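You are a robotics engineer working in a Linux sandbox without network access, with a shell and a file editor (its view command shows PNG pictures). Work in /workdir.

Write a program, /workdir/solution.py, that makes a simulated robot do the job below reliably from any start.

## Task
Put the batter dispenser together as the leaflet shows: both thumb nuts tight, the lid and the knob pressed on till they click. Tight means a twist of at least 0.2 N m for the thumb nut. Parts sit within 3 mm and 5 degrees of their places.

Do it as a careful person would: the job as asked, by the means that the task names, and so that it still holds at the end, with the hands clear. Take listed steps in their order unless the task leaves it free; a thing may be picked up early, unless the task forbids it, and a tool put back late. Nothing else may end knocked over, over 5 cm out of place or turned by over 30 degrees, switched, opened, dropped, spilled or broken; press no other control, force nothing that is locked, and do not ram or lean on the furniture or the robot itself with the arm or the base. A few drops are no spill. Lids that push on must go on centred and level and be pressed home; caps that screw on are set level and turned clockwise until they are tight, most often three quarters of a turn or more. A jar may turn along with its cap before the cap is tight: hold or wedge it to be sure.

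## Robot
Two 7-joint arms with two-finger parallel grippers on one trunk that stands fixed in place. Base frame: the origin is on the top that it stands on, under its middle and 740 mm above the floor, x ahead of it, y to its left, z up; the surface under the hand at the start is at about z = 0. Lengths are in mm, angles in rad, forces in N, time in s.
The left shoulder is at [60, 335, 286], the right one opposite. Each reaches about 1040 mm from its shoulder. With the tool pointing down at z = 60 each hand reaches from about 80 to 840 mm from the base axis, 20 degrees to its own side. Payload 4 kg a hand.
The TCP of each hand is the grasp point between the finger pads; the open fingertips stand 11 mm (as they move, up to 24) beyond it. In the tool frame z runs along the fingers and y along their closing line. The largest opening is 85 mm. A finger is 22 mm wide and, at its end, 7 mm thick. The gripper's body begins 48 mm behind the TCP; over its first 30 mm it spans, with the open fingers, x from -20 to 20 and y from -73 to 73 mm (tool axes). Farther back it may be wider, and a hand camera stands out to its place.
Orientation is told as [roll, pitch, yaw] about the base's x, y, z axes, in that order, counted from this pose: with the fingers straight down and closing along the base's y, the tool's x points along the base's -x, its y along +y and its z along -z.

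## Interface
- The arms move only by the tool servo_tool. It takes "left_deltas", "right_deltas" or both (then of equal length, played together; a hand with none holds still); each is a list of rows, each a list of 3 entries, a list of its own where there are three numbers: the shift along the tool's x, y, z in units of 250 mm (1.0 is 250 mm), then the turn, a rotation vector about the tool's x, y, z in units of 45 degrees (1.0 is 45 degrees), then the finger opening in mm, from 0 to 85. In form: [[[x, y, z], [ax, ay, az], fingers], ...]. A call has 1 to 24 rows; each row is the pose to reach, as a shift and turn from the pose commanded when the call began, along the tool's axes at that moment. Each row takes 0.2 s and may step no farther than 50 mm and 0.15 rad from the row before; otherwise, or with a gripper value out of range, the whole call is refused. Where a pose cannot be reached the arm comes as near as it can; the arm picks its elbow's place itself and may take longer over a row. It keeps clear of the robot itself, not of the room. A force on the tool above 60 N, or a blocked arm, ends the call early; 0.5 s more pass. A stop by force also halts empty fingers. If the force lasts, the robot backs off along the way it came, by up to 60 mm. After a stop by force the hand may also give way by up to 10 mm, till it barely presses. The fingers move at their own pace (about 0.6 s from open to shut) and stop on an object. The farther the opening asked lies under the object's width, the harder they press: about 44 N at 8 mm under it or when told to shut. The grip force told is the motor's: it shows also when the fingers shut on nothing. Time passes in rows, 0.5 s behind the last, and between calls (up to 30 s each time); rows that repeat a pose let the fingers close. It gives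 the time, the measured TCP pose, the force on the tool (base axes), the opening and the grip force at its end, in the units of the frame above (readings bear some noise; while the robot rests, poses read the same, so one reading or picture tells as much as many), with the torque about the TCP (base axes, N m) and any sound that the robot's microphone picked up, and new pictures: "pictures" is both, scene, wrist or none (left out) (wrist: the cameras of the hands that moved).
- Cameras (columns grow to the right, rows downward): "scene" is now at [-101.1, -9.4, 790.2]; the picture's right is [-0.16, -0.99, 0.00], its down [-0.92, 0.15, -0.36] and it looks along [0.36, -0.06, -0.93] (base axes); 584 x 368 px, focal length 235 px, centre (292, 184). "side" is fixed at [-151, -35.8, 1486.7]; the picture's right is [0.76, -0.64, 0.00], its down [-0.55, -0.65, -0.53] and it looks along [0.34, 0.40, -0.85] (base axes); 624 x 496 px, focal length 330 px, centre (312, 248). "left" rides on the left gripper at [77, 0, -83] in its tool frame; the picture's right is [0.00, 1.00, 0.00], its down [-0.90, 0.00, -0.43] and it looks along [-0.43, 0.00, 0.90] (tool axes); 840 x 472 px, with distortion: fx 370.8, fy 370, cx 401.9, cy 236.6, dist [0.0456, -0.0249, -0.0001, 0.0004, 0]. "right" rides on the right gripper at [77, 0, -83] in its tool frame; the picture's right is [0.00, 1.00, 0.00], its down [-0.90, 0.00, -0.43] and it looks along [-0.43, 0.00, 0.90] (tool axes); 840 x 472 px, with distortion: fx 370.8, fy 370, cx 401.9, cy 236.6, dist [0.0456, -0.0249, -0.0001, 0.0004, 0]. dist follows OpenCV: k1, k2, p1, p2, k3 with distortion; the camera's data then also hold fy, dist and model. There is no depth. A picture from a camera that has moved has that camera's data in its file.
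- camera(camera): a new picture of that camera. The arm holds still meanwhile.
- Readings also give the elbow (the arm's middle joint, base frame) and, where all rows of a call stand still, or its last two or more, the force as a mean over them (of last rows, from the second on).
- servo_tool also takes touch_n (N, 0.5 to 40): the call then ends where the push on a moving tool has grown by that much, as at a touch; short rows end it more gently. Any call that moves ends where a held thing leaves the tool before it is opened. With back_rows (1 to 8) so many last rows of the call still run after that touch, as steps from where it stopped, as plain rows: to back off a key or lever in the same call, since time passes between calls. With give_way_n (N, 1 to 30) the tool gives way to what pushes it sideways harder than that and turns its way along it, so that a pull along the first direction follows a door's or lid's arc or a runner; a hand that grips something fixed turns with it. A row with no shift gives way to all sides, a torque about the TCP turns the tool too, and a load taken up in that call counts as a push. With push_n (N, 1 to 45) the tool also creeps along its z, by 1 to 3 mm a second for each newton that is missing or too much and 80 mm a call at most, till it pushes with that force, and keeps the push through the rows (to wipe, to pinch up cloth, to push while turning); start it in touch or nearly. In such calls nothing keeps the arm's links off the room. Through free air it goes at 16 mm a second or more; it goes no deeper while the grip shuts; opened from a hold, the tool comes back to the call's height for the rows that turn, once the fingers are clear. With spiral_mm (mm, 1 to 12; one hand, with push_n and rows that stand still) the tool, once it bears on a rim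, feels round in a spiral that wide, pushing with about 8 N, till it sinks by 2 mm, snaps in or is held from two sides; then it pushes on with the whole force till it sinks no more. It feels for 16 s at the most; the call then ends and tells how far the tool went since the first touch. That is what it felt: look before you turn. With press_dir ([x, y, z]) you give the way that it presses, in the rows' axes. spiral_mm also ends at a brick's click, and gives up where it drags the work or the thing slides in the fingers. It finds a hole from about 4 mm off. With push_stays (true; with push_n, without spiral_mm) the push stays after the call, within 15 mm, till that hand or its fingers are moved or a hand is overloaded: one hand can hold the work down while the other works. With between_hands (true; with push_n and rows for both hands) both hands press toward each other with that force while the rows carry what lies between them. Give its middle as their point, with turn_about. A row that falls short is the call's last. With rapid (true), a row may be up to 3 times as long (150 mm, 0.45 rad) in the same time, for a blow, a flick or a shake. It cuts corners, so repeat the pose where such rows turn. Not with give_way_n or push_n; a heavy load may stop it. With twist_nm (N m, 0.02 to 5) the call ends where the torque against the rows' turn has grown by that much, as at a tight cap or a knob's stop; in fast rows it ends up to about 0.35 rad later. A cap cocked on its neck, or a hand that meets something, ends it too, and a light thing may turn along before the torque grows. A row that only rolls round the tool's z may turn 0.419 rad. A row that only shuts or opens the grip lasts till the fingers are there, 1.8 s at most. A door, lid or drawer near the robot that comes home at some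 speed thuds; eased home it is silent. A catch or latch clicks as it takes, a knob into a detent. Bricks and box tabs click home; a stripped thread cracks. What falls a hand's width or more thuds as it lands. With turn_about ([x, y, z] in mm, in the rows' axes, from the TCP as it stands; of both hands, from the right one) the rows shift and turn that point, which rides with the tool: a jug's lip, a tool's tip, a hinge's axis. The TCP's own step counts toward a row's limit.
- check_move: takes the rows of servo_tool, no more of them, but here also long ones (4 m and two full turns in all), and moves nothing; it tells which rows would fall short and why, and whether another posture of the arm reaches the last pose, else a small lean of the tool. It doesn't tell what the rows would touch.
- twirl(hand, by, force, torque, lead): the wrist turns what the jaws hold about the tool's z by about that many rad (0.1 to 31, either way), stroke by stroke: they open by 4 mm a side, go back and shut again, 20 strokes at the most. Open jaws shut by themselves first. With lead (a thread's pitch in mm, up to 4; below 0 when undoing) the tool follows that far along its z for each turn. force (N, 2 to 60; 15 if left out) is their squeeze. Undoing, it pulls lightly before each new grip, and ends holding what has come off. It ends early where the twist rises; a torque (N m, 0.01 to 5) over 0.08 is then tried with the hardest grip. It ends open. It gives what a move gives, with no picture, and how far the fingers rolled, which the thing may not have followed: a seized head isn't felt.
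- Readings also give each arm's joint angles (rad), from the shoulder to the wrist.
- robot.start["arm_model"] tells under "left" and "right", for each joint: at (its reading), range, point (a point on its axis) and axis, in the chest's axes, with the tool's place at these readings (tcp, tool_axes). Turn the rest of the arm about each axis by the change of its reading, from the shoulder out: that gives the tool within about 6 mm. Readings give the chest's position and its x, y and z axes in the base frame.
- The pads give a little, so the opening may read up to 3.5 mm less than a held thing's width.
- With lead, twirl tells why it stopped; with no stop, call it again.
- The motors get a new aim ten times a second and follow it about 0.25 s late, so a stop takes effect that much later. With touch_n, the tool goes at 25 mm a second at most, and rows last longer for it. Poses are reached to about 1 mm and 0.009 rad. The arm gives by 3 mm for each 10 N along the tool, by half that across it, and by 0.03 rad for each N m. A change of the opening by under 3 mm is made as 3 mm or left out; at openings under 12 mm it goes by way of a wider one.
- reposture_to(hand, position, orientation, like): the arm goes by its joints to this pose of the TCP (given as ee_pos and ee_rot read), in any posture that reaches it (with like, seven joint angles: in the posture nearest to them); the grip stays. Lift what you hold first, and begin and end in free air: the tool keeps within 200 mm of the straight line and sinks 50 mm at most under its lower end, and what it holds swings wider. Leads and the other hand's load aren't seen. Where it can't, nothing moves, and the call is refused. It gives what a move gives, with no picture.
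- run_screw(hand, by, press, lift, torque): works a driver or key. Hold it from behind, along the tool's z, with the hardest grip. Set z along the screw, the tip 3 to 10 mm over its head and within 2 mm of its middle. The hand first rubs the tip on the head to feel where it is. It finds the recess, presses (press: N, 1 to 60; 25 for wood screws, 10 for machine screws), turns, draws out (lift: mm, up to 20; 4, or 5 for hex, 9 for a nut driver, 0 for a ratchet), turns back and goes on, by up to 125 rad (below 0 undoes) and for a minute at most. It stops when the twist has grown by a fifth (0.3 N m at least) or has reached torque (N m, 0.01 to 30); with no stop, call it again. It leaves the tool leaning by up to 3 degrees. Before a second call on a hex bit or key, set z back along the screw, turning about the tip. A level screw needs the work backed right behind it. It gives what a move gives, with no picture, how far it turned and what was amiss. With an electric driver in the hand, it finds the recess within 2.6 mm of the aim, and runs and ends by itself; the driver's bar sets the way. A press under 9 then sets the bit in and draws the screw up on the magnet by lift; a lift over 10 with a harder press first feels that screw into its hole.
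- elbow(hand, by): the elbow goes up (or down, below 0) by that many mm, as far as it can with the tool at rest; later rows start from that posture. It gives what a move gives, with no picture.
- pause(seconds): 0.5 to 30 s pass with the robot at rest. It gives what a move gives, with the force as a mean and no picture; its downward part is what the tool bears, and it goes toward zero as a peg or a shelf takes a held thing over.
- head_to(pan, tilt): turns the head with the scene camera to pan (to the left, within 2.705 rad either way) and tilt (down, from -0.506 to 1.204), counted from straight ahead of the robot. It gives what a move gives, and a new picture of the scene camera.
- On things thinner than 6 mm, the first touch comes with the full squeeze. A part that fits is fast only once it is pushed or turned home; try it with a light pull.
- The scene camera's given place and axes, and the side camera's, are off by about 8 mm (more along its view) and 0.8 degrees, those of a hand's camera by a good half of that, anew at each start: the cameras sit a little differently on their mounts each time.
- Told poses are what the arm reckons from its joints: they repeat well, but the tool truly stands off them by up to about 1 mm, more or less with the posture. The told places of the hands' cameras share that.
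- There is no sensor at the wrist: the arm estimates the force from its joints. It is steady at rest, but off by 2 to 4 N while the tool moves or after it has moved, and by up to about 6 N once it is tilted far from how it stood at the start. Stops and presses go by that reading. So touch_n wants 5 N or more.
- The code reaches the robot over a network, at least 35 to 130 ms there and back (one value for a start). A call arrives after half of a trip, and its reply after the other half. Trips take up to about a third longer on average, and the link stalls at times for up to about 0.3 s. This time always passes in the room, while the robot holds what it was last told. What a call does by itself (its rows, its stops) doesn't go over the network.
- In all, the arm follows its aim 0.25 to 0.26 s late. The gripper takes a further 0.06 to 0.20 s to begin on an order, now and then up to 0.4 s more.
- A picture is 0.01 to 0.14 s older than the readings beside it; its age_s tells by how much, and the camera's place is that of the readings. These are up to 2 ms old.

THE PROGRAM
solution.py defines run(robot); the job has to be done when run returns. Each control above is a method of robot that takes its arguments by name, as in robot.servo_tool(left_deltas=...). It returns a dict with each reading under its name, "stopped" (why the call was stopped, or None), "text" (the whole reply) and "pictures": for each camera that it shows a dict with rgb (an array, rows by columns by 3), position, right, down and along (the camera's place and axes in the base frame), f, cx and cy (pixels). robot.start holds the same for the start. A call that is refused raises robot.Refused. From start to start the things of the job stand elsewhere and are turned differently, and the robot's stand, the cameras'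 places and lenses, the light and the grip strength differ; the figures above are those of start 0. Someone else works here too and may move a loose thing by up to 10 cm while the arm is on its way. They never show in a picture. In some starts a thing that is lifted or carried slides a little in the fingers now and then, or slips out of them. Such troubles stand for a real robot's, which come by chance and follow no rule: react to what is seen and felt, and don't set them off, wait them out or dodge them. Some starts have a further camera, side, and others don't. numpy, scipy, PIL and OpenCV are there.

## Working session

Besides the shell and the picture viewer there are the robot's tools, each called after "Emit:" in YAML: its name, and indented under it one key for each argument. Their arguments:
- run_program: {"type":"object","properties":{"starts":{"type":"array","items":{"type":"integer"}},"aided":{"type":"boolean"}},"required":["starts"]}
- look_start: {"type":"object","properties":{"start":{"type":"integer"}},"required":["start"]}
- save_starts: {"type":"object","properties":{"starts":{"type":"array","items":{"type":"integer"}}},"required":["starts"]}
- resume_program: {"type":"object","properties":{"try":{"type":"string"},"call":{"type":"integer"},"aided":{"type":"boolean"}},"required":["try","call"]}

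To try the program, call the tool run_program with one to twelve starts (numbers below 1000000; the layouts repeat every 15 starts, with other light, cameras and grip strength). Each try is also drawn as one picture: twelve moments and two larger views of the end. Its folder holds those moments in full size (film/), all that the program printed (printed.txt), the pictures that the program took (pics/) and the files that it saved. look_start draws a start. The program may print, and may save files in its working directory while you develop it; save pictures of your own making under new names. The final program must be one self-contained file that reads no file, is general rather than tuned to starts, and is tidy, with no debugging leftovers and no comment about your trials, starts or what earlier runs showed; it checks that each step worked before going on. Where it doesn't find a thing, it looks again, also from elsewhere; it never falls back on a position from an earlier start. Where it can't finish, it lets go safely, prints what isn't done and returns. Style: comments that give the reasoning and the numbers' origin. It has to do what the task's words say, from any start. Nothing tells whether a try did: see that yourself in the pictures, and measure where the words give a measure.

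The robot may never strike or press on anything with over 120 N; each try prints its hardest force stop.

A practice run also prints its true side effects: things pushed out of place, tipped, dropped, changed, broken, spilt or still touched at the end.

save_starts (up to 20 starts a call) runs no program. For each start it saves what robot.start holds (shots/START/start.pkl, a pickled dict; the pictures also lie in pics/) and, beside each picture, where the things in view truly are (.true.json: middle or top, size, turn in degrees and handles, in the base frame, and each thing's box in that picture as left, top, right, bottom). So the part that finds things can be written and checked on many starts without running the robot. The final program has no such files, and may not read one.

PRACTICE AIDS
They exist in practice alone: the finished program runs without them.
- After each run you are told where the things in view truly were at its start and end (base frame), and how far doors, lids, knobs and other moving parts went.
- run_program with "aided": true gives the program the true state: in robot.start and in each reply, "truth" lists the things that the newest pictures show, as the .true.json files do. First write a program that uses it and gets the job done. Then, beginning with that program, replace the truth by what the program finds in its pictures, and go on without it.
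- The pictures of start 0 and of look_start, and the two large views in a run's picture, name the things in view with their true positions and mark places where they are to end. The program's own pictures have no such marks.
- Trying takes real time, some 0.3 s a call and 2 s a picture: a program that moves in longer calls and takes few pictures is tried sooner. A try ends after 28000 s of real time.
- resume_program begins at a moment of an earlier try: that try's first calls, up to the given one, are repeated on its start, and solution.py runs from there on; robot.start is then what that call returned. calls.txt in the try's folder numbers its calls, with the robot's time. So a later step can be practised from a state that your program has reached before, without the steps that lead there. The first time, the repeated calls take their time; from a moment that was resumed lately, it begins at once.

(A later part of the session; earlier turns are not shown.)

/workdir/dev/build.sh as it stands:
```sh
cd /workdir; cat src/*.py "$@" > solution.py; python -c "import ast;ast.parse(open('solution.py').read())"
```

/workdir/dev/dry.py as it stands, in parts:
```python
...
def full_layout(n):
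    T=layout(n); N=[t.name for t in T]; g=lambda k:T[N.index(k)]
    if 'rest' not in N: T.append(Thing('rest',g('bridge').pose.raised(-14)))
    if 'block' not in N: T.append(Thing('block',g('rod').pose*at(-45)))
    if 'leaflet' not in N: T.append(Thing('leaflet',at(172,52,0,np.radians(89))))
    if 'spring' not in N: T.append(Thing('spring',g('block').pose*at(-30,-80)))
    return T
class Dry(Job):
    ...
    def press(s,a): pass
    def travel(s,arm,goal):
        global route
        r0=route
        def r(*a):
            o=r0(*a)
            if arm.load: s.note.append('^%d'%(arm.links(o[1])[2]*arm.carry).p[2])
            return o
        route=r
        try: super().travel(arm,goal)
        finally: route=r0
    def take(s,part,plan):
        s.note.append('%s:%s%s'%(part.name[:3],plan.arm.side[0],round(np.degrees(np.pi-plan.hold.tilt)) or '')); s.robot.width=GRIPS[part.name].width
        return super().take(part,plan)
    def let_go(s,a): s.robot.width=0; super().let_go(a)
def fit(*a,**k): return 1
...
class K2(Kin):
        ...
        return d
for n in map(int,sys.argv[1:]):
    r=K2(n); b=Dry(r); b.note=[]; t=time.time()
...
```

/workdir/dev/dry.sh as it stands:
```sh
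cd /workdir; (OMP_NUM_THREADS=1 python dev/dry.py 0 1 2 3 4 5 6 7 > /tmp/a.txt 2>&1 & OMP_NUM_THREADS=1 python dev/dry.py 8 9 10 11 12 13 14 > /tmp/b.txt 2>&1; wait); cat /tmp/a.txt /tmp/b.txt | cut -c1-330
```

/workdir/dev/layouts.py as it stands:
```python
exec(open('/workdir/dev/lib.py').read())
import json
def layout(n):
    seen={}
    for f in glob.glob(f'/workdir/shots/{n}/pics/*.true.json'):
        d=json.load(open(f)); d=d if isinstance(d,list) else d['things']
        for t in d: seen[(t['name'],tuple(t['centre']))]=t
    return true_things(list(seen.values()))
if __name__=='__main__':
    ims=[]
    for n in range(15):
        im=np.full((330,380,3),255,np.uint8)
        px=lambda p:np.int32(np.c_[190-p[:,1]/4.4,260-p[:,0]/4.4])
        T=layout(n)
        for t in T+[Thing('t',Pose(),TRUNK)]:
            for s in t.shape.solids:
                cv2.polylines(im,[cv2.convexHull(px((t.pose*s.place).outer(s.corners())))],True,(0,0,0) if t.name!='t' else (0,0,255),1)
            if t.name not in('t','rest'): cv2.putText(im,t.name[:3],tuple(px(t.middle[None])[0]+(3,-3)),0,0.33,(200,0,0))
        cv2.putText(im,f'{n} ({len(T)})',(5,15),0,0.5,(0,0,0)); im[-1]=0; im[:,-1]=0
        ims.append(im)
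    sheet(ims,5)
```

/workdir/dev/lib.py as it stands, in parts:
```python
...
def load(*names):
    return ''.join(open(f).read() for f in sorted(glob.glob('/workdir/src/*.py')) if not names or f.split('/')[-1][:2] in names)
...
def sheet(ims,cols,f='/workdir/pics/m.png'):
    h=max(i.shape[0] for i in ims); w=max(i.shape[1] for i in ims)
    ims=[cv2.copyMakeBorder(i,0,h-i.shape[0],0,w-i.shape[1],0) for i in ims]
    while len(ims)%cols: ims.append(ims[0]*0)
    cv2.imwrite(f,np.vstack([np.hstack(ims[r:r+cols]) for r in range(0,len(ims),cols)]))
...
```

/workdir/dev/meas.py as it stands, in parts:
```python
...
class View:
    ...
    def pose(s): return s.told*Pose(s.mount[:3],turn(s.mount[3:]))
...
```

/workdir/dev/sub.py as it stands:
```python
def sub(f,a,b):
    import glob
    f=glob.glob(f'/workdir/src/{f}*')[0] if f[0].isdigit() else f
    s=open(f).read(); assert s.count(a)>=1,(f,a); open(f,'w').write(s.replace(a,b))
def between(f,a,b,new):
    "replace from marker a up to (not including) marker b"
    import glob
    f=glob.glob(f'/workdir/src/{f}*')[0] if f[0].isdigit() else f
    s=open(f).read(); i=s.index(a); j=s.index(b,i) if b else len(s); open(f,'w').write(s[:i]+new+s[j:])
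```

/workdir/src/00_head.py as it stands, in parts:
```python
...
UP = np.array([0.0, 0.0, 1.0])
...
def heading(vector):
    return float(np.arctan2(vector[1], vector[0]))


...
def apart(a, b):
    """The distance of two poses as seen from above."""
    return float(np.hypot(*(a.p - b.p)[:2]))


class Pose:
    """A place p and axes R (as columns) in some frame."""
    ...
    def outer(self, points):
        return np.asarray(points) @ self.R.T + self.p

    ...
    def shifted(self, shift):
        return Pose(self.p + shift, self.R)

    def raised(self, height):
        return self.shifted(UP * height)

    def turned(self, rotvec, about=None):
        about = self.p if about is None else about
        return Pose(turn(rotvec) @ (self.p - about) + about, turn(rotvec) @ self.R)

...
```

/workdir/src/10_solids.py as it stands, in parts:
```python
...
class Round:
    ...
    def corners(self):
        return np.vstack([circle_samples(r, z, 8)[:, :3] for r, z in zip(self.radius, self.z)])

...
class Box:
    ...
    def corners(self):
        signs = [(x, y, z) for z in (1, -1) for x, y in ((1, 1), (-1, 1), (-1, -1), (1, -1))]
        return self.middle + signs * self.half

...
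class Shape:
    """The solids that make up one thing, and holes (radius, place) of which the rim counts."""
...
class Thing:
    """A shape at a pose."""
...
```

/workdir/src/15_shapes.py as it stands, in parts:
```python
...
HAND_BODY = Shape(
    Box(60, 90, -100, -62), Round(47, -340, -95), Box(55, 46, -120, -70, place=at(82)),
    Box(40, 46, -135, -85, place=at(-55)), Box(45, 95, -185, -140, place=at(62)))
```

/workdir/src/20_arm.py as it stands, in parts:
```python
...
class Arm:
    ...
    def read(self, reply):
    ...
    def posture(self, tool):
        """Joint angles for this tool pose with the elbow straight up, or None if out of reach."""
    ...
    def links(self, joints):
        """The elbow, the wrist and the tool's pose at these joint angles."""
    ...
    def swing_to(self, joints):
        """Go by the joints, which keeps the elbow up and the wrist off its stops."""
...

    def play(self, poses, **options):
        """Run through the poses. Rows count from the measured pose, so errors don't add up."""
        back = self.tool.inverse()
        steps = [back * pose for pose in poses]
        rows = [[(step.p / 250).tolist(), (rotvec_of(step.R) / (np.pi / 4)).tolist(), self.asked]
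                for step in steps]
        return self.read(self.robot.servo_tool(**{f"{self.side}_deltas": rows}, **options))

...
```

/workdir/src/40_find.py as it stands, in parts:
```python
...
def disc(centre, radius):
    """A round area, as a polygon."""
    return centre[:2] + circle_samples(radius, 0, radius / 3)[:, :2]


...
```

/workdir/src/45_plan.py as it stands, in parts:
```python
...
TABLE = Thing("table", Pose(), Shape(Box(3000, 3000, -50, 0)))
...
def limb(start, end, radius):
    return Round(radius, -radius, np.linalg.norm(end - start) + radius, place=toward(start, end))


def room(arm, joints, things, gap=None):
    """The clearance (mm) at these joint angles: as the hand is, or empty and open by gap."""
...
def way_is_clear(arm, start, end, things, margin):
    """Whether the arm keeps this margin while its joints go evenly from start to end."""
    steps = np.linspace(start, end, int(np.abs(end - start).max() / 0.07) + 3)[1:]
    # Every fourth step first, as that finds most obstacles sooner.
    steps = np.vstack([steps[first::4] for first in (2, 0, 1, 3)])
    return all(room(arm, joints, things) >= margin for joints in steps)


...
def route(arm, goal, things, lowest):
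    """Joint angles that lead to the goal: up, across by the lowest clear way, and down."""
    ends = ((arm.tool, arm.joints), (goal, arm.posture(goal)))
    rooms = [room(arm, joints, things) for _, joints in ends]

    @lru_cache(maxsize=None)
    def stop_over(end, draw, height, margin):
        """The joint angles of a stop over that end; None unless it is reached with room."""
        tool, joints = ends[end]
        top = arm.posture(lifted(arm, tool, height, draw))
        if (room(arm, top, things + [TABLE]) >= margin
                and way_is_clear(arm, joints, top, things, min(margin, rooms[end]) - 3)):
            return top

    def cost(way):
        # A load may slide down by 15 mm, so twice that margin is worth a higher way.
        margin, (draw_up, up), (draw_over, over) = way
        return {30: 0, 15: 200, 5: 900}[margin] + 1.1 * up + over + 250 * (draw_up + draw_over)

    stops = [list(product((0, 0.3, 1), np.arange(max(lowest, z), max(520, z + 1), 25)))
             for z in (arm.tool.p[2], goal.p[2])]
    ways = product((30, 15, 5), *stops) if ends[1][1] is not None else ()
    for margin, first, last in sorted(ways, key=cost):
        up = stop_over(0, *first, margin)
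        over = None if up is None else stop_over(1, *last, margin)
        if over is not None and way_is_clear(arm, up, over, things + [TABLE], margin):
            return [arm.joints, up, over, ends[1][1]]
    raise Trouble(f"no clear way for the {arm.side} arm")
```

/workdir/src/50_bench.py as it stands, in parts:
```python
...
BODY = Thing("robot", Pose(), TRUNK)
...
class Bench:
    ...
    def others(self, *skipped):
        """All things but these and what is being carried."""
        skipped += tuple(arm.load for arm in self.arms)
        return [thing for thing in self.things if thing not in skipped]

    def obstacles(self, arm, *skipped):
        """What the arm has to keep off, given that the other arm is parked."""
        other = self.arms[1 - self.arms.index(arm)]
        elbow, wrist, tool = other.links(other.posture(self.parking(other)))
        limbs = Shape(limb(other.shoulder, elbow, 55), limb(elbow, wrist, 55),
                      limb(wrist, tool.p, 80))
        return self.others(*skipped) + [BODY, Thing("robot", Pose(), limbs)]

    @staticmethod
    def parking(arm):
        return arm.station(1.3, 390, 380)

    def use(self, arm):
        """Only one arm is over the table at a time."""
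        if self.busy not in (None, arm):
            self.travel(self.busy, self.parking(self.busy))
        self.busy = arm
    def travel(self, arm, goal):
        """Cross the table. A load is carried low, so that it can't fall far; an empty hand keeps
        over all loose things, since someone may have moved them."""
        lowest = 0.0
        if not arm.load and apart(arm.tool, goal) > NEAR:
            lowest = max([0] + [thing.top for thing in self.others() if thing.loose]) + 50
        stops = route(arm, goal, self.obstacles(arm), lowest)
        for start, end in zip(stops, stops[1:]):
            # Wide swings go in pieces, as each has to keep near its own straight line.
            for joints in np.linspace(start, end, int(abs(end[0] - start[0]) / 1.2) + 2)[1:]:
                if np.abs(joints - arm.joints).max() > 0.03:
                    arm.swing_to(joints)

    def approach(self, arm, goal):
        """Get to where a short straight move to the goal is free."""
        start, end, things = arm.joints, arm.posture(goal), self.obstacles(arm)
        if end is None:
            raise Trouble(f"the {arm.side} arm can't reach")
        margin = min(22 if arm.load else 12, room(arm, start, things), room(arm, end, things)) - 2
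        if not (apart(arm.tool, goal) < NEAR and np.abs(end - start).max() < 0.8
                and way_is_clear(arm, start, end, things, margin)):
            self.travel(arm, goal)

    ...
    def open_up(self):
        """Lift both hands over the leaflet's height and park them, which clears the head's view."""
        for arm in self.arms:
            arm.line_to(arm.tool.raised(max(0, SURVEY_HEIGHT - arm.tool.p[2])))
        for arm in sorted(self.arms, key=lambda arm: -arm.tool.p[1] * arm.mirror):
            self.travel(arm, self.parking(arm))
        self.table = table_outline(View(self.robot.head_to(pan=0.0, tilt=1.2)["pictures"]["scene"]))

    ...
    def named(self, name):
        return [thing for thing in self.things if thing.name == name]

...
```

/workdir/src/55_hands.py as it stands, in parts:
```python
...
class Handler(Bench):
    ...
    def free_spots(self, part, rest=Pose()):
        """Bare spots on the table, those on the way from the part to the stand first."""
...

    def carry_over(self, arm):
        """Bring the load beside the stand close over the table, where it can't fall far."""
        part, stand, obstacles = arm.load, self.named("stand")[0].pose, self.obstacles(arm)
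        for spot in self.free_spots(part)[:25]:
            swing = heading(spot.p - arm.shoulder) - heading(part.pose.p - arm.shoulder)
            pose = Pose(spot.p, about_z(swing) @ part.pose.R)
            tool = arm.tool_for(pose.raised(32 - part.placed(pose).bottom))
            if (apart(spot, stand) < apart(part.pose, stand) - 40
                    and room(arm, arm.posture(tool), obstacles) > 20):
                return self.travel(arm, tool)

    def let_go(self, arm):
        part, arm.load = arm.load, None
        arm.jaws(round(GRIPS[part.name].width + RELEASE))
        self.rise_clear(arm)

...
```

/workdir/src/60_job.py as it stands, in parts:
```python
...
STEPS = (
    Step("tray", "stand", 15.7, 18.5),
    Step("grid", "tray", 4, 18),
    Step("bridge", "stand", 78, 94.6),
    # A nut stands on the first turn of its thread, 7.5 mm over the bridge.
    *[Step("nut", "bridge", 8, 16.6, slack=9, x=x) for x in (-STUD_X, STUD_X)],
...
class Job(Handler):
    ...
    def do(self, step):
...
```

```bash
cd /workdir && cat > /tmp/e1.py <<'EOF'
exec(open('/workdir/dev/sub.py').read())
between('55','    def carry_over','    def let_go','''    def carry_over(self, arm):
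        """Bring the load beside the stand close over the table, where it can't fall far."""
        part, stand, obstacles = arm.load, self.named("stand")[0].pose, self.obstacles(arm) + [TABLE]
        spots = [spot.p for spot in self.free_spots(part)[:60:2]
                 if apart(spot, stand) < apart(part.pose, stand) - 40]
        for rise, spot in product((0, 25, 50, 75), spots):
            start = arm.tool.raised(rise)
            swing = heading(spot - arm.shoulder) - heading(part.pose.p - arm.shoulder)
            end = start.turned(UP * swing, part.pose.p).shifted((spot - part.pose.p) * (1, 1, 0))
            stops = [arm.posture(start), arm.posture(end)]
            if (min(room(arm, joints, obstacles) for joints in stops) > 20
                    and way_is_clear(arm, *stops, obstacles, 20)):
                return arm.follow(stops)

''')
between('50','        stops = route(arm, goal, self.obstacles(arm), lowest)','    def approach','''        arm.follow(route(arm, goal, self.obstacles(arm), lowest))

''')
sub('45','return [arm.joints, up, over, ends[1][1]]','return [up, over, ends[1][1]]')
sub('20','''    def play(self''','''    def follow(self, stops):
        """Swing from stop to stop; widely in pieces, as each has to keep near its straight line."""
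        for start, end in zip([self.joints] + stops, stops):
            for joints in np.linspace(start, end, int(abs(end[0] - start[0]) / 1.2) + 2)[1:]:
                if np.abs(joints - self.joints).max() > 0.03:
                    self.swing_to(joints)

    def play(self''')
between('/workdir/dev/dry.py','    def travel','    def take','''    def carry_over(s,arm):
        p=arm.load.pose; super().carry_over(arm); s.note.append('%s%d/%d'%('^' if apart(p,arm.load.pose)>1 else '_',arm.load.bottom,apart(arm.load.pose,s.named('stand')[0].pose)))
''')
EOF
python /tmp/e1.py; sh dev/dry.sh
```

```text
0 tra:l ^63/231 gri:l ^57/184 bri:l _47/257 nut:l ^35/172 nut:l ^35/127 noz:r ^31/124 rin:r ^35/141 hop:r ^32/152 str:l ^57/179 rod:l ^69/118 spr:l ^31/184 lid:l20 _32/376 kno:l ^32/161 79 25538 20s
1 tra:l _38/178 gri:l ^42/203 bri:l ^72/263 nut:l _112/106 nut:l11 nut:l _112/130 noz:l11 _32/495 rin:l ^36/182 hop:r ^31/164 str:l ^32/235 rod:l ^70/128 spr:l ^107/128 lid:l20 ^31/258 kno:l ^32/178 85 25901 21s
2 tra:l _38/235 gri:l _32/192 bri:l ^47/236 nut:l ^34/111 nut:l ^35/169 noz:l ^57/138 rin:l ^36/181 hop:l ^56/148 str:l20 str:l _32/144 rod:l ^70/113 spr:l ^32/161 lid:l32 _32/351 kno:l11 ^32/174 70 22884 20s
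3 tra:l ^63/182 gri:l ^32/182 bri:l ^72/237 nut:l _35/155 nut:l5 nut:l _35/115 noz:l11 _32/513 rin:l ^35/138 hop:l ^31/155 str:l _32/424 rod:l ^70/107 spr:l ^56/130 lid:r20 _32/314 kno:l ^31/146 92 27318 22s
4 tra:l _38/204 gri:l ^31/199 bri:l _47/307 nut:l _35/132 nut:l ^34/140 noz:l11 _31/460 rin:l ^36/186 hop:l _32/228 str:l ^31/320 rod:l ^70/103 spr:l ^57/158 lid:l ^32/191 kno:l _32/192 66 21423 16s
5 tra:l _38/195 gri:l ^32/210 bri:l _47/302 nut:l ^35/281 nut:l ^35/165 noz:l ^31/120 rin:l ^36/130 hop:r ^31/162 str:l ^31/356 rod:l ^69/124 spr:l ^31/164 lid:l ^57/155 kno:l ^32/178 74 24929 17s
6 tra:l _38/216 gri:l ^31/307 bri:l _42/268 nut:l _35/124 nut:l ^34/174 noz:l20 _31/456 rin:l ^36/153 hop:r ^32/164 str:l _32/459 rod:l ^70/118 spr:l _32/161 lid:l ^57/181 kno:l ^32/164 87 27584 22s
7 tra:l _38/151 gri:l ^31/167 bri:l ^47/258 nut:l ^85/109 nut:l ^35/116 noz:l ^32/293 rin:l ^36/127 hop:l ^32/141 str:l _32/495 rod:l ^70/115 spr:l ^32/134 lid:r ^31/179 kno:l20 ^31/160 77 24497 18s
8 tra:l _38/212 gri:l ^32/233 bri:l _47/321 nut:l ^35/165 nut:l ^84/116 noz:l32 ^32/210 rin:l _36/145 hop:r ^32/142 str:l _32/425 rod:l ^70/154 spr:l ^57/150 lid:l _32/284 kno:l ^31/178 79 23946 21s
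9 tra:l _38/212 gri:l5 ^31/212 bri:l _47/263 nut:l ^109/108 nut:l ^60/122 noz:l ^31/159 rin:l ^36/131 hop:l ^56/144 str:l _32/484 rod:l ^70/109 spr:l ^106/142 lid:l20 ^31/212 kno:l ^32/179 66 21617 18s
10 tra:l _38/166 gri:l ^32/179 bri:l _47/290 nut:r ^34/145 nut:r ^35/183 noz:r ^57/134 rin:r ^35/175 hop:r ^31/190 str:r ^32/187 rod:r ^70/110 spr:r ^31/169 lid:r ^31/190 kno:r5 _31/150 78 23810 18s
11 tra:l _38/204 gri:l ^31/337 bri:l ^122/246 nut:l ^34/122 nut:l ^35/163 noz:l _32/130 rin:l ^35/175 hop:l _32/247 str:l _32/459 rod:l ^70/143 spr:l11 _31/481 lid:r ^57/157 kno:l ^32/166 85 24465 20s
12 tra:r11 ^60/202 gri:l _32/182 bri:l ^72/253 nut:l _112/125 nut:l ^34/117 noz:l ^32/217 rin:l ^35/127 hop:l ^31/187 str:l ^81/372 rod:l ^70/106 spr:l ^32/144 lid:r ^31/187 kno:l ^31/145 83 27089 17s
13 tra:l _38/170 gri:l ^57/204 bri:l _47/227 nut:l ^35/127 nut:l ^34/150 noz:l _32/167 rin:l ^35/127 hop:r ^32/157 str:l ^57/157 rod:l ^69/125 spr:l _32/162 lid:l20 ^32/221 kno:l20 ^31/206 77 24574 18s
14 tra:l _38/187 gri:l ^32/207 bri:l _47/274 nut:l ^35/113 nut:l _112/138 noz:l ^56/156 rin:l ^35/166 hop:l ^31/196 str:l ^56/251 rod:l ^69/144 spr:l20 _32/335 lid:l _32/181 kno:l5 ^32/163 79 21966 18s
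```

```bash
cd /workdir && cat > /tmp/e1.py <<'EOF'
exec(open('/workdir/dev/sub.py').read())
between('55','    def carry_over','    def let_go','''    def low_way(self, arm):
        """Stops that take the load close over the table to a spot nearer the stand; None if none."""
        part, stand, obstacles = arm.load, self.named("stand")[0].pose, self.obstacles(arm) + [TABLE]
        spots = [spot.p for spot in self.free_spots(part)[::3]
                 if apart(spot, stand) < apart(part.pose, stand) - 50]
        for rise, spot in product((0, 30, 60), spots):
            start = arm.tool.raised(rise)
            swing = heading(spot - arm.shoulder) - heading(part.pose.p - arm.shoulder)
            end = start.turned(UP * swing, part.pose.p).shifted((spot - part.pose.p) * (1, 1, 0))
            stops = [arm.posture(start), arm.posture(end)]
            if (min(room(arm, joints, obstacles) for joints in stops) > 20
                    and way_is_clear(arm, *stops, obstacles, 20)):
                return stops

    def carry_over(self, arm):
        """Bring the load beside the stand while it is still low, so that it can't fall far."""
        while stops := self.low_way(arm):
            arm.follow(stops)

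''')
EOF
python /tmp/e1.py; sh dev/dry.sh
```

```text
0 tra:l ^68/231 gri:l ^62/184 bri:l _47/257 nut:l ^35/165 nut:l ^35/127 noz:r ^31/124 rin:r ^35/141 hop:r ^32/152 str:l ^122/141 rod:l ^74/118 spr:l ^32/158 lid:l20 _32/376 kno:l ^32/172 83 25852 20s
1 tra:l _38/178 gri:l ^42/203 bri:l ^77/263 nut:l _112/106 nut:l11 nut:l _112/130 noz:l11 _32/495 rin:l ^36/178 hop:r ^31/164 str:l ^32/235 rod:l ^74/128 spr:l _32/181 lid:l20 ^31/258 kno:l ^31/182 80 25620 20s
2 tra:l _38/235 gri:l _32/192 bri:l ^47/218 nut:l _35/172 nut:l ^95/120 noz:l ^32/131 rin:l ^96/128 hop:l _32/215 str:l20 str:l _32/144 rod:l ^74/113 spr:l ^32/138 lid:l32 _32/351 kno:l11 ^31/204 70 23062 20s
3 tra:l ^68/182 gri:l ^32/182 bri:l ^77/237 nut:l _35/155 nut:l5 nut:l _35/115 noz:l11 _32/513 rin:l ^36/171 hop:l ^31/155 str:l _32/424 rod:l ^75/107 spr:l ^61/136 lid:r20 _32/314 kno:l ^32/164 91 27251 25s
4 tra:l _38/204 gri:l ^31/199 bri:l _47/307 nut:l _35/132 nut:l ^35/120 noz:l11 _31/460 rin:l ^35/126 hop:l _32/228 str:l ^62/212 rod:l ^75/103 spr:l ^31/155 lid:l ^32/191 kno:l _32/192 73 22396 19s
5 tra:l _38/195 gri:l ^32/199 bri:l _47/302 nut:l ^35/120 nut:l ^35/165 noz:l ^31/120 rin:l ^36/130 hop:r ^31/162 str:l ^61/164 rod:l ^74/124 spr:l ^31/164 lid:l ^62/164 kno:l ^32/187 79 25789 20s
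6 tra:l _38/216 gri:l ^31/198 bri:l _42/268 nut:l _35/124 nut:l ^95/145 noz:l20 _31/456 rin:l ^36/153 hop:r _32/212 str:l _32/459 rod:l ^75/118 spr:l _32/161 lid:l ^62/181 kno:l ^32/176 84 27481 24s
7 tra:l _38/151 gri:l ^31/167 bri:l ^47/258 nut:l _35/169 nut:l ^35/116 noz:l ^32/165 rin:l ^36/127 hop:l ^32/141 str:l _32/495 rod:l ^75/115 spr:l ^32/133 lid:r ^32/179 kno:l20 ^31/167 79 24674 19s
8 tra:l _38/212 gri:l ^32/233 bri:l _47/321 nut:l ^64/116 nut:l _35/170 noz:l32 ^91/134 rin:l _36/145 hop:r ^32/142 str:l _32/425 rod:l ^74/103 spr:l _32/193 lid:l _32/284 kno:l ^32/165 77 24084 21s
9 tra:l _38/212 gri:l5 ^31/212 bri:l _47/263 nut:l _35/161 nut:l ^65/122 noz:l ^31/159 rin:l ^36/131 hop:l ^61/144 str:l _32/484 rod:l ^75/109 spr:l _32/189 lid:l20 ^61/157 kno:l ^31/195 64 21645 18s
10 tra:l _38/166 gri:l ^32/168 bri:l _47/290 nut:r ^34/145 nut:r ^34/130 noz:r ^62/130 rin:r ^35/175 hop:r ^32/184 str:r ^32/187 rod:r ^75/110 spr:r ^32/178 lid:r ^31/190 kno:r5 _31/150 81 24127 18s
11 tra:l _38/204 gri:l ^61/246 bri:l _47/288 nut:l _35/170 nut:l ^35/163 noz:l _32/130 rin:l ^36/193 hop:l _32/247 str:l _32/459 rod:l ^74/143 spr:l11 _31/481 lid:r _32/204 kno:l ^31/166 81 23967 21s
12 tra:r11 ^65/202 gri:l _32/182 bri:l ^77/253 nut:l _112/125 nut:l ^34/117 noz:l ^31/193 rin:l ^35/127 hop:l _32/228 str:l _32/425 rod:l ^75/106 spr:l ^31/143 lid:r ^31/187 kno:l ^32/129 76 26898 19s
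13 tra:l _38/170 gri:l ^61/204 bri:l _47/227 nut:l ^35/127 nut:l ^34/150 noz:l _32/167 rin:l ^35/127 hop:r ^32/157 str:l ^61/157 rod:l ^74/125 spr:l _32/162 lid:l20 ^91/185 kno:l20 ^31/170 77 24835 19s
14 tra:l _38/187 gri:l ^32/207 bri:l _47/274 nut:l ^35/113 nut:l _112/138 noz:l ^62/156 rin:l ^35/166 hop:l ^31/184 str:l ^32/156 rod:l ^75/144 spr:l20 _32/335 lid:l _32/181 kno:l5 ^32/163 77 22271 20s
```

```bash
cd /workdir && cat > /tmp/t.py <<'EOF'
src=open('/workdir/dev/dry.py').read().split("for n in map(int")[0]; exec(src)
ims=[]
class D2(Dry):
    def carry_over(s,arm):
        p=arm.load.pose; super().carry_over(arm); stand=s.named('stand')[0].pose
        if apart(arm.load.pose,stand)>300 and arm.load.name not in('bridge',):
            obs=s.obstacles(arm)
            print(n,arm.load.name,arm.side,'room',[round(room(arm,arm.posture(arm.tool.raised(h)),obs)) if arm.posture(arm.tool.raised(h)) is not None else None for h in (0,30,60)],min(obs,key=lambda t:room(arm,arm.joints,[t])).name)
            im=np.full((500,700,3),255,np.uint8); f=lambda P:np.c_[350-P[:,1]/2,450-P[:,0]/2].astype(np.int32)
            for t in s.things+[BODY]:
                for so in t.shape.solids: cv2.polylines(im,[cv2.convexHull(f((t.pose*so.place).outer(so.corners())))],True,(0,0,255) if t is arm.load else (0,0,0))
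            cv2.polylines(im,[cv2.convexHull(f(arm.tool.outer(HAND_BODY.corners)))],True,(255,0,0)); cv2.putText(im,str(n),(5,20),0,.7,(0,0,0)); ims.append(im)
for n in (7,9,3,1):
    r=K2(n); b=D2(r); b.note=[]
    table_outline=lambda v:disc(np.array([380,0.]),600)
    b.open_up(); b.things=full_layout(n); b.busy=b.arms[0]
    for st in STEPS: b.do(st)
sheet(ims[:6],3)
EOF
python /tmp/t.py
```

```text
7 strainer left room [7, 7, 4] robot
9 strainer left room [18, 18, 18] robot
3 nozzle left room [15, 15, 16] robot
3 strainer left room [8, 8, 5] robot
3 lid right room [17, 10, 8] robot
1 nozzle left room [11, 10, 8] robot
```

View /workdir/pics/m.png

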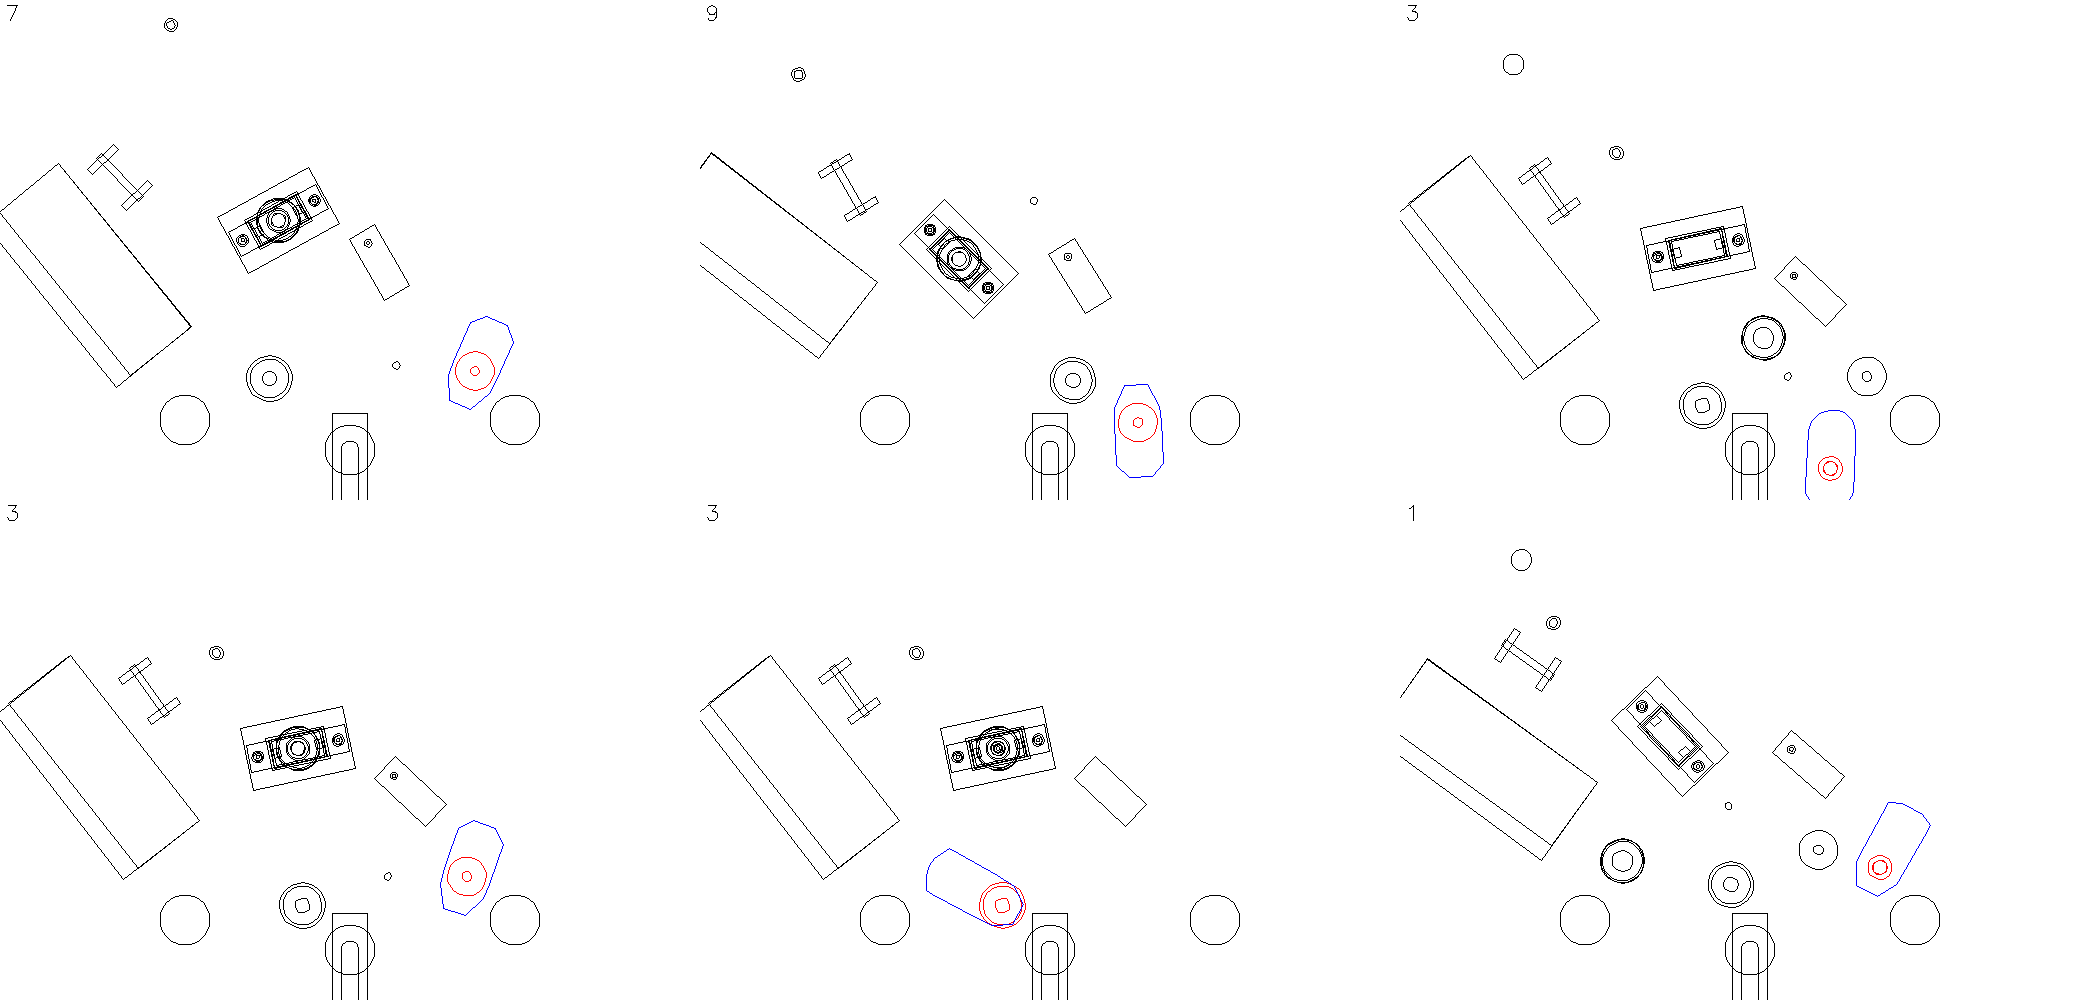

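```bash
cd /workdir && cat > /tmp/e1.py <<'EOF'
exec(open('/workdir/dev/sub.py').read())
between('55','    def low_way','    def carry_over','''    def low_way(self, arm):
        """Stops that take the load close over the table to a spot nearer the stand; None if none."""
        part, stand = arm.load, self.named("stand")[0].pose
        things, own = self.others() + [TABLE], self.own_parts(arm)
        # Parts may lie so near the robot's own columns that the hand starts with little room.
        tight = min(15, room(arm, arm.joints, own) - 2)
        spots = [spot.p for spot in self.free_spots(part)[::3]
                 if apart(spot, stand) < apart(part.pose, stand) - 50]
        for rise, spot in product((0, 30, 60), spots):
            start = arm.tool.raised(rise)
            swing = heading(spot - arm.shoulder) - heading(part.pose.p - arm.shoulder)
            end = start.turned(UP * swing, part.pose.p).shifted((spot - part.pose.p) * (1, 1, 0))
            stops = [arm.posture(start), arm.posture(end)]
            if (min(room(arm, joints, things) for joints in stops) > 18
                    and way_is_clear(arm, *stops, things, 18) and way_is_clear(arm, *stops, own, tight)):
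                return stops

''')
between('50','    def obstacles','    @staticmethod','''    def own_parts(self, arm):
        """The robot's parts that the arm has to keep off, given that the other arm is parked."""
        other = self.arms[1 - self.arms.index(arm)]
        elbow, wrist, tool = other.links(other.posture(self.parking(other)))
        limbs = Shape(limb(other.shoulder, elbow, 55), limb(elbow, wrist, 55),
                      limb(wrist, tool.p, 80))
        return [BODY, Thing("robot", Pose(), limbs)]

    def obstacles(self, arm, *skipped):
        return self.others(*skipped) + self.own_parts(arm)

''')
EOF
python /tmp/e1.py; sh dev/dry.sh
```

```text
0 tra:l ^68/231 gri:l ^62/184 bri:l _47/257 nut:l ^35/165 nut:l ^35/127 noz:r ^31/124 rin:r ^35/141 hop:r ^32/152 str:l ^122/141 rod:l ^74/118 spr:l ^32/158 lid:l20 ^61/141 kno:l ^32/172 84 26118 20s
1 tra:l _38/178 gri:l ^42/203 bri:l ^77/263 nut:l _112/106 nut:l11 nut:l _112/130 noz:l11 ^31/179 rin:l ^36/178 hop:r ^31/164 str:l ^32/235 rod:l ^74/128 spr:l _32/181 lid:l20 ^31/258 kno:l ^31/168 83 25896 21s
2 tra:l _38/235 gri:l _32/192 bri:l ^47/218 nut:l _35/172 nut:l ^35/164 noz:l ^31/128 rin:l ^66/128 hop:l _32/215 str:l20 str:l _32/144 rod:l ^74/113 spr:l ^32/138 lid:l32 ^62/146 kno:l11 ^31/204 74 23643 23s
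3 tra:l ^68/182 gri:l ^32/182 bri:l ^77/237 nut:l _35/155 nut:l5 nut:l _35/115 noz:l11 ^32/177 rin:l ^36/171 hop:l ^31/155 str:l ^61/175 rod:l ^75/107 spr:l ^31/136 lid:r20 ^31/198 kno:l ^31/138 98 27796 25s
4 tra:l _38/204 gri:l ^31/199 bri:l _47/307 nut:l _35/132 nut:l ^35/120 noz:l11 ^31/124 rin:l ^35/126 hop:l _32/228 str:l ^62/212 rod:l ^75/103 spr:l ^31/155 lid:l ^32/191 kno:l _32/192 74 22539 19s
5 tra:l _38/195 gri:l ^32/199 bri:l _47/302 nut:l ^35/120 nut:l ^35/165 noz:l ^31/120 rin:l ^36/130 hop:r ^31/162 str:l ^61/164 rod:l ^74/124 spr:l ^31/164 lid:l ^62/164 kno:l ^32/187 79 25789 19s
6 tra:l _38/216 gri:l ^31/198 bri:l _42/268 nut:l _35/124 nut:l ^95/145 noz:l20 ^61/130 rin:l ^36/153 hop:r _32/212 str:l ^62/146 rod:l ^75/118 spr:l _32/161 lid:l ^31/181 kno:l ^32/176 88 27979 25s
7 tra:l _38/151 gri:l ^31/167 bri:l ^47/258 nut:l _35/169 nut:l ^35/116 noz:l ^32/165 rin:l ^36/127 hop:l ^32/141 str:l ^32/185 rod:l ^75/115 spr:l ^32/133 lid:r ^32/179 kno:l20 ^31/167 79 25120 18s
8 tra:l _38/212 gri:l ^32/233 bri:l _47/321 nut:l ^35/159 nut:l _35/170 noz:l32 ^91/134 rin:l _36/145 hop:r ^32/142 str:l ^62/159 rod:l ^74/103 spr:l _32/193 lid:l ^32/196 kno:l ^32/165 80 24339 22s
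9 tra:l _38/212 gri:l5 ^31/212 bri:l _47/263 nut:l _35/161 nut:l ^65/122 noz:l ^31/159 rin:l ^36/131 hop:l ^61/144 str:l ^61/176 rod:l ^75/109 spr:l _32/189 lid:l20 ^61/157 kno:l ^31/195 66 21871 19s
10 tra:l _38/166 gri:l ^32/168 bri:l _47/290 nut:r ^34/145 nut:r ^34/130 noz:r ^62/130 rin:r ^35/175 hop:r ^32/184 str:r ^32/187 rod:r ^75/110 spr:r ^32/162 lid:r ^31/190 kno:r5 _31/150 84 24167 20s
11 tra:l _38/204 gri:l ^61/246 bri:l _47/288 nut:l _35/170 nut:l ^35/163 noz:l _32/130 rin:l ^36/193 hop:l _32/247 str:l ^31/172 rod:l ^74/143 spr:l11 ^32/168 lid:r _32/204 kno:l ^32/147 84 24698 23s
12 tra:r11 ^65/202 gri:l _32/182 bri:l ^47/272 nut:l _112/125 nut:l ^34/117 noz:l ^31/193 rin:l ^35/127 hop:l _32/228 str:l ^31/190 rod:l ^75/106 spr:l ^31/143 lid:r ^31/187 kno:l ^32/129 78 27138 20s
13 tra:l _38/170 gri:l ^61/204 bri:l _47/227 nut:l ^35/127 nut:l ^34/150 noz:l _32/167 rin:l ^35/127 hop:r ^32/157 str:l ^61/157 rod:l ^74/125 spr:l _32/162 lid:l20 ^91/185 kno:l20 ^31/170 77 24835 19s
14 tra:l _38/187 gri:l ^32/207 bri:l _47/274 nut:l ^35/113 nut:l _112/138 noz:l ^61/134 rin:l ^35/166 hop:l ^31/184 str:l ^61/190 rod:l ^75/144 spr:l20 ^61/218 lid:l _32/181 kno:l5 ^32/163 81 22467 20s
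```

```bash
cd /workdir && sh dev/build.sh dev/rec.py dev/main.py
```

```text
(no output)
```

Emit:
run_program:
  starts: [101,102,103,104]
  aided: true

```text
start 101: the program ran to its end; ended at 1025 s after 376 calls; force stops 0; side effects: none; picture: runs/032_start101/film.png
truly, at the start (base frame, mm): dispenser stand middle [389.0, 177.0, 48.0], turned 45.0 degrees; drip tray middle [549.0, 304.0, 9.0], turned 55.0 degrees; drip grid middle [701.0, 405.0, 14.0], turned -11.0 degrees; bridge plate middle [528.0, 430.0, 18.0], turned 57.0 degrees; nozzle middle [486.0, 89.0, 30.0], turned 86.0 degrees; seal ring middle [758.0, 322.0, 4.0], turned 43.0 degrees; hopper middle [163.0, 76.0, 50.0], turned -148.0 degrees; strainer middle [43.0, -125.0, 14.0], turned -51.0 degrees; valve rod middle [256.0, 17.0, 72.0], turned 80.0 degrees; spring middle [110.0, -215.0, 16.0], turned 121.0 degrees; thumb nut middle [427.0, 343.0, 9.0], turned 48.0 degrees; thumb nut middle [627.0, 267.0, 9.0], turned 153.0 degrees; hopper lid middle [219.0, 290.0, 17.0], turned 159.0 degrees; lift knob middle [669.0, 179.0, 14.0], turned 6.0 degrees; leaflet middle [403.0, 552.0, 133.0], turned 49.0 degrees; drying block middle [248.0, -27.0, 15.0], turned 80.0 degrees
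truly, at the end (base frame, mm): dispenser stand middle [389.0, 177.0, 48.0], turned 45.0 degrees; drip tray middle [389.0, 177.0, 25.0], turned 45.0 degrees; drip grid middle [389.0, 177.0, 34.0], turned 46.0 degrees; bridge plate middle [389.0, 177.0, 82.0], turned 45.0 degrees; nozzle middle [389.0, 176.0, 90.0], turned 85.0 degrees; seal ring middle [234.0, 332.0, 4.0], turned -38.0 degrees; hopper middle [163.0, 76.0, 50.0], turned -148.0 degrees; strainer middle [43.0, -125.0, 14.0], turned -51.0 degrees; valve rod middle [256.0, 17.0, 72.0], turned 80.0 degrees; thumb nut middle [447.0, 235.0, 95.0], turned 120.0 degrees; hopper lid middle [201.0, 252.0, 17.0], turned 168.0 degrees; lift knob middle [669.0, 179.0, 14.0], turned 6.0 degrees; leaflet middle [403.0, 552.0, 133.0], turned 49.0 degrees; wooden rest middle [529.0, 429.0, 7.0], turned 57.0 degrees; drying block middle [248.0, -27.0, 15.0], turned 80.0 degrees
nut: it left the fingers; trying again
ring: it left the fingers; trying again
ring: the fingers missed the ring; trying again
ring: the fingers missed the ring; trying again
ring: the fingers missed the ring; trying again
ring: the fingers missed the ring; trying again
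ring: the fingers missed the ring; trying again
ring: no grip reaches the ring; trying again
FAILED after 6 Trouble('no grip reaches the ring')
real 657 cpu 99

start 102: the program ran to its end; ended at 1042 s after 372 calls; force stops 0; side effects: none; picture: runs/032_start102/film.png
truly, at the start (base frame, mm): dispenser stand middle [433.0, 101.0, 48.0], turned -34.0 degrees; drip tray middle [257.0, 294.0, 9.0], turned 66.0 degrees; drip grid middle [596.0, 182.0, 14.0], turned -17.0 degrees; bridge plate middle [607.0, 410.0, 18.0], turned 36.0 degrees; nozzle middle [294.0, -197.0, 30.0], turned 70.0 degrees; seal ring middle [758.0, 323.0, 4.0], turned -87.0 degrees; hopper middle [215.0, 31.0, 50.0], turned 127.0 degrees; strainer middle [66.0, -115.0, 14.0], turned 171.0 degrees; valve rod middle [316.0, -55.0, 72.0], turned 47.0 degrees; spring middle [374.0, -128.0, 16.0], turned -28.0 degrees; thumb nut middle [320.0, 47.0, 9.0], turned 120.0 degrees; thumb nut middle [476.0, 293.0, 9.0], turned 124.0 degrees; hopper lid middle [147.0, 161.0, 17.0], turned 145.0 degrees; lift knob middle [630.0, 311.0, 14.0], turned -159.0 degrees; drying block middle [286.0, -88.0, 15.0], turned 47.0 degrees; leaflet middle [425.0, 539.0, 133.0], turned 47.0 degrees
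truly, at the end (base frame, mm): dispenser stand middle [433.0, 101.0, 48.0], turned -34.0 degrees; drip tray middle [433.0, 101.0, 25.0], turned -33.0 degrees; drip grid middle [433.0, 102.0, 34.0], turned -33.0 degrees; bridge plate middle [434.0, 101.0, 82.0], turned -34.0 degrees; nozzle middle [434.0, 100.0, 90.0], turned 95.0 degrees; seal ring middle [449.0, 116.0, 106.0], turned -63.0 degrees; hopper middle [215.0, 31.0, 50.0], turned 127.0 degrees; strainer middle [66.0, -115.0, 14.0], turned 171.0 degrees; valve rod middle [316.0, -55.0, 72.0], turned 47.0 degrees; spring middle [374.0, -128.0, 16.0], turned -28.0 degrees; thumb nut middle [501.0, 55.0, 95.0], turned 81.0 degrees; thumb nut middle [365.0, 146.0, 95.0], turned 70.0 degrees; hopper lid middle [147.0, 161.0, 17.0], turned 145.0 degrees; lift knob middle [630.0, 311.0, 14.0], turned -159.0 degrees; drying block middle [286.0, -88.0, 15.0], turned 47.0 degrees; leaflet middle [425.0, 539.0, 133.0], turned 47.0 degrees
ring: the ring isn't where it was; trying again
FAILED after 6 Stuck("the ring isn't to be found")
real 641 cpu 59

start 103: the program ran to its end; ended at 1664 s after 725 calls; force stops 0; side effects: none; picture: runs/032_start103/film.png
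truly, at the start (base frame, mm): dispenser stand middle [408.0, 197.0, 48.0], turned 130.0 degrees; drip tray middle [567.0, 260.0, 9.0], turned 46.0 degrees; drip grid middle [710.0, 383.0, 14.0], turned -141.0 degrees; bridge plate middle [521.0, 395.0, 18.0], turned 56.0 degrees; nozzle middle [401.0, 30.0, 30.0], turned 155.0 degrees; seal ring middle [675.0, 264.0, 4.0], turned 148.0 degrees; hopper middle [168.0, 213.0, 50.0], turned 48.0 degrees; strainer middle [193.0, -133.0, 14.0], turned 120.0 degrees; valve rod middle [365.0, -50.0, 72.0], turned 18.0 degrees; spring middle [295.0, 81.0, 16.0], turned 11.0 degrees; thumb nut middle [614.0, 188.0, 9.0], turned 93.0 degrees; thumb nut middle [623.0, 66.0, 9.0], turned 87.0 degrees; hopper lid middle [137.0, 28.0, 17.0], turned 54.0 degrees; lift knob middle [840.0, 372.0, 14.0], turned -14.0 degrees; drying block middle [323.0, -64.0, 15.0], turned 18.0 degrees; leaflet middle [317.0, 467.0, 133.0], turned 38.0 degrees
truly, at the end (base frame, mm): dispenser stand middle [408.0, 197.0, 48.0], turned 130.0 degrees; drip tray middle [408.0, 197.0, 25.0], turned -49.0 degrees; drip grid middle [408.0, 198.0, 34.0], turned 130.0 degrees; bridge plate middle [409.0, 197.0, 82.0], turned -50.0 degrees; nozzle middle [409.0, 197.0, 90.0], turned -164.0 degrees; seal ring middle [409.0, 197.0, 100.0], turned 133.0 degrees; hopper middle [409.0, 198.0, 154.0], turned 22.0 degrees; strainer middle [409.0, 198.0, 168.0], turned -179.0 degrees; valve rod middle [409.0, 198.0, 178.0], turned 55.0 degrees; spring middle [318.0, 155.0, 7.0], turned 63.0 degrees; thumb nut middle [461.0, 135.0, 95.0], turned 63.0 degrees; thumb nut middle [355.0, 260.0, 95.0], turned 116.0 degrees; hopper lid middle [137.0, 28.0, 17.0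], turned 54.0 degrees; lift knob middle [840.0, 372.0, 14.0], turned -14.0 degrees; drying block middle [322.0, -64.0, 15.0], turned 18.0 degrees; leaflet middle [317.0, 467.0, 133.0], turned 38.0 degrees
nut: the nut has just been moved; trying again
nut: the nut isn't where it was; trying again
nut: it left the fingers; trying again
hopper: the hopper doesn't sit in the fingers as it should; trying again
spring: it left the fingers; trying again
spring: the spring isn't where it was; trying again
spring: the spring isn't where it was; trying again
spring: the spring isn't where it was; trying again
spring: the spring isn't where it was; trying again
spring: the spring isn't where it was; trying again
spring: it left the fingers; trying again
FAILED after 10 Trouble('no grip reaches the spring')
real 990 cpu 123

start 104: the program ran to its end; ended at 1278 s after 524 calls; force stops 0; side effects: none; picture: runs/032_start104/film.png
truly, at the start (base frame, mm): dispenser stand middle [389.0, 177.0, 48.0], turned 45.0 degrees; drip tray middle [576.0, 188.0, 9.0], turned 64.0 degrees; drip grid middle [676.0, 365.0, 14.0], turned 47.0 degrees; bridge plate middle [551.0, 398.0, 18.0], turned 38.0 degrees; nozzle middle [69.0, -101.0, 30.0], turned -20.0 degrees; seal ring middle [732.0, 235.0, 4.0], turned -111.0 degrees; hopper middle [165.0, 101.0, 50.0], turned -63.0 degrees; strainer middle [152.0, -173.0, 14.0], turned 157.0 degrees; valve rod middle [299.0, -16.0, 72.0], turned 51.0 degrees; thumb nut middle [297.0, 73.0, 9.0], turned 32.0 degrees; thumb nut middle [576.0, 65.0, 9.0], turned -55.0 degrees; hopper lid middle [446.0, 5.0, 17.0], turned -27.0 degrees; lift knob middle [795.0, 361.0, 14.0], turned 159.0 degrees; leaflet middle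 [389.0, 502.0, 133.0], turned 42.0 degrees; drying block middle [271.0, -51.0, 15.0], turned 51.0 degrees; wooden rest middle [551.0, 398.0, 7.0], turned 38.0 degrees
truly, at the end (base frame, mm): dispenser stand middle [389.0, 177.0, 48.0], turned 45.0 degrees; drip tray middle [390.0, 177.0, 25.0], turned -135.0 degrees; drip grid middle [389.0, 177.0, 34.0], turned 45.0 degrees; bridge plate middle [388.0, 176.0, 82.0], turned 45.0 degrees; nozzle middle [388.0, 176.0, 90.0], turned 44.0 degrees; seal ring middle [389.0, 176.0, 100.0], turned -136.0 degrees; hopper middle [388.0, 176.0, 154.0], turned -79.0 degrees; strainer middle [388.0, 176.0, 168.0], turned -178.0 degrees; valve rod middle [388.0, 176.0, 178.0], turned 76.0 degrees; thumb nut middle [331.0, 119.0, 95.0], turned 87.0 degrees; thumb nut middle [447.0, 235.0, 95.0], turned -54.0 degrees; hopper lid middle [388.0, 176.0, 213.0], turned 3.0 degrees; lift knob middle [388.0, 176.0, 252.0], turned 130.0 degrees; leaflet middle [389.0, 502.0, 133.0], turned 42.0 degrees
ALL DONE
real 807 cpu 70
```

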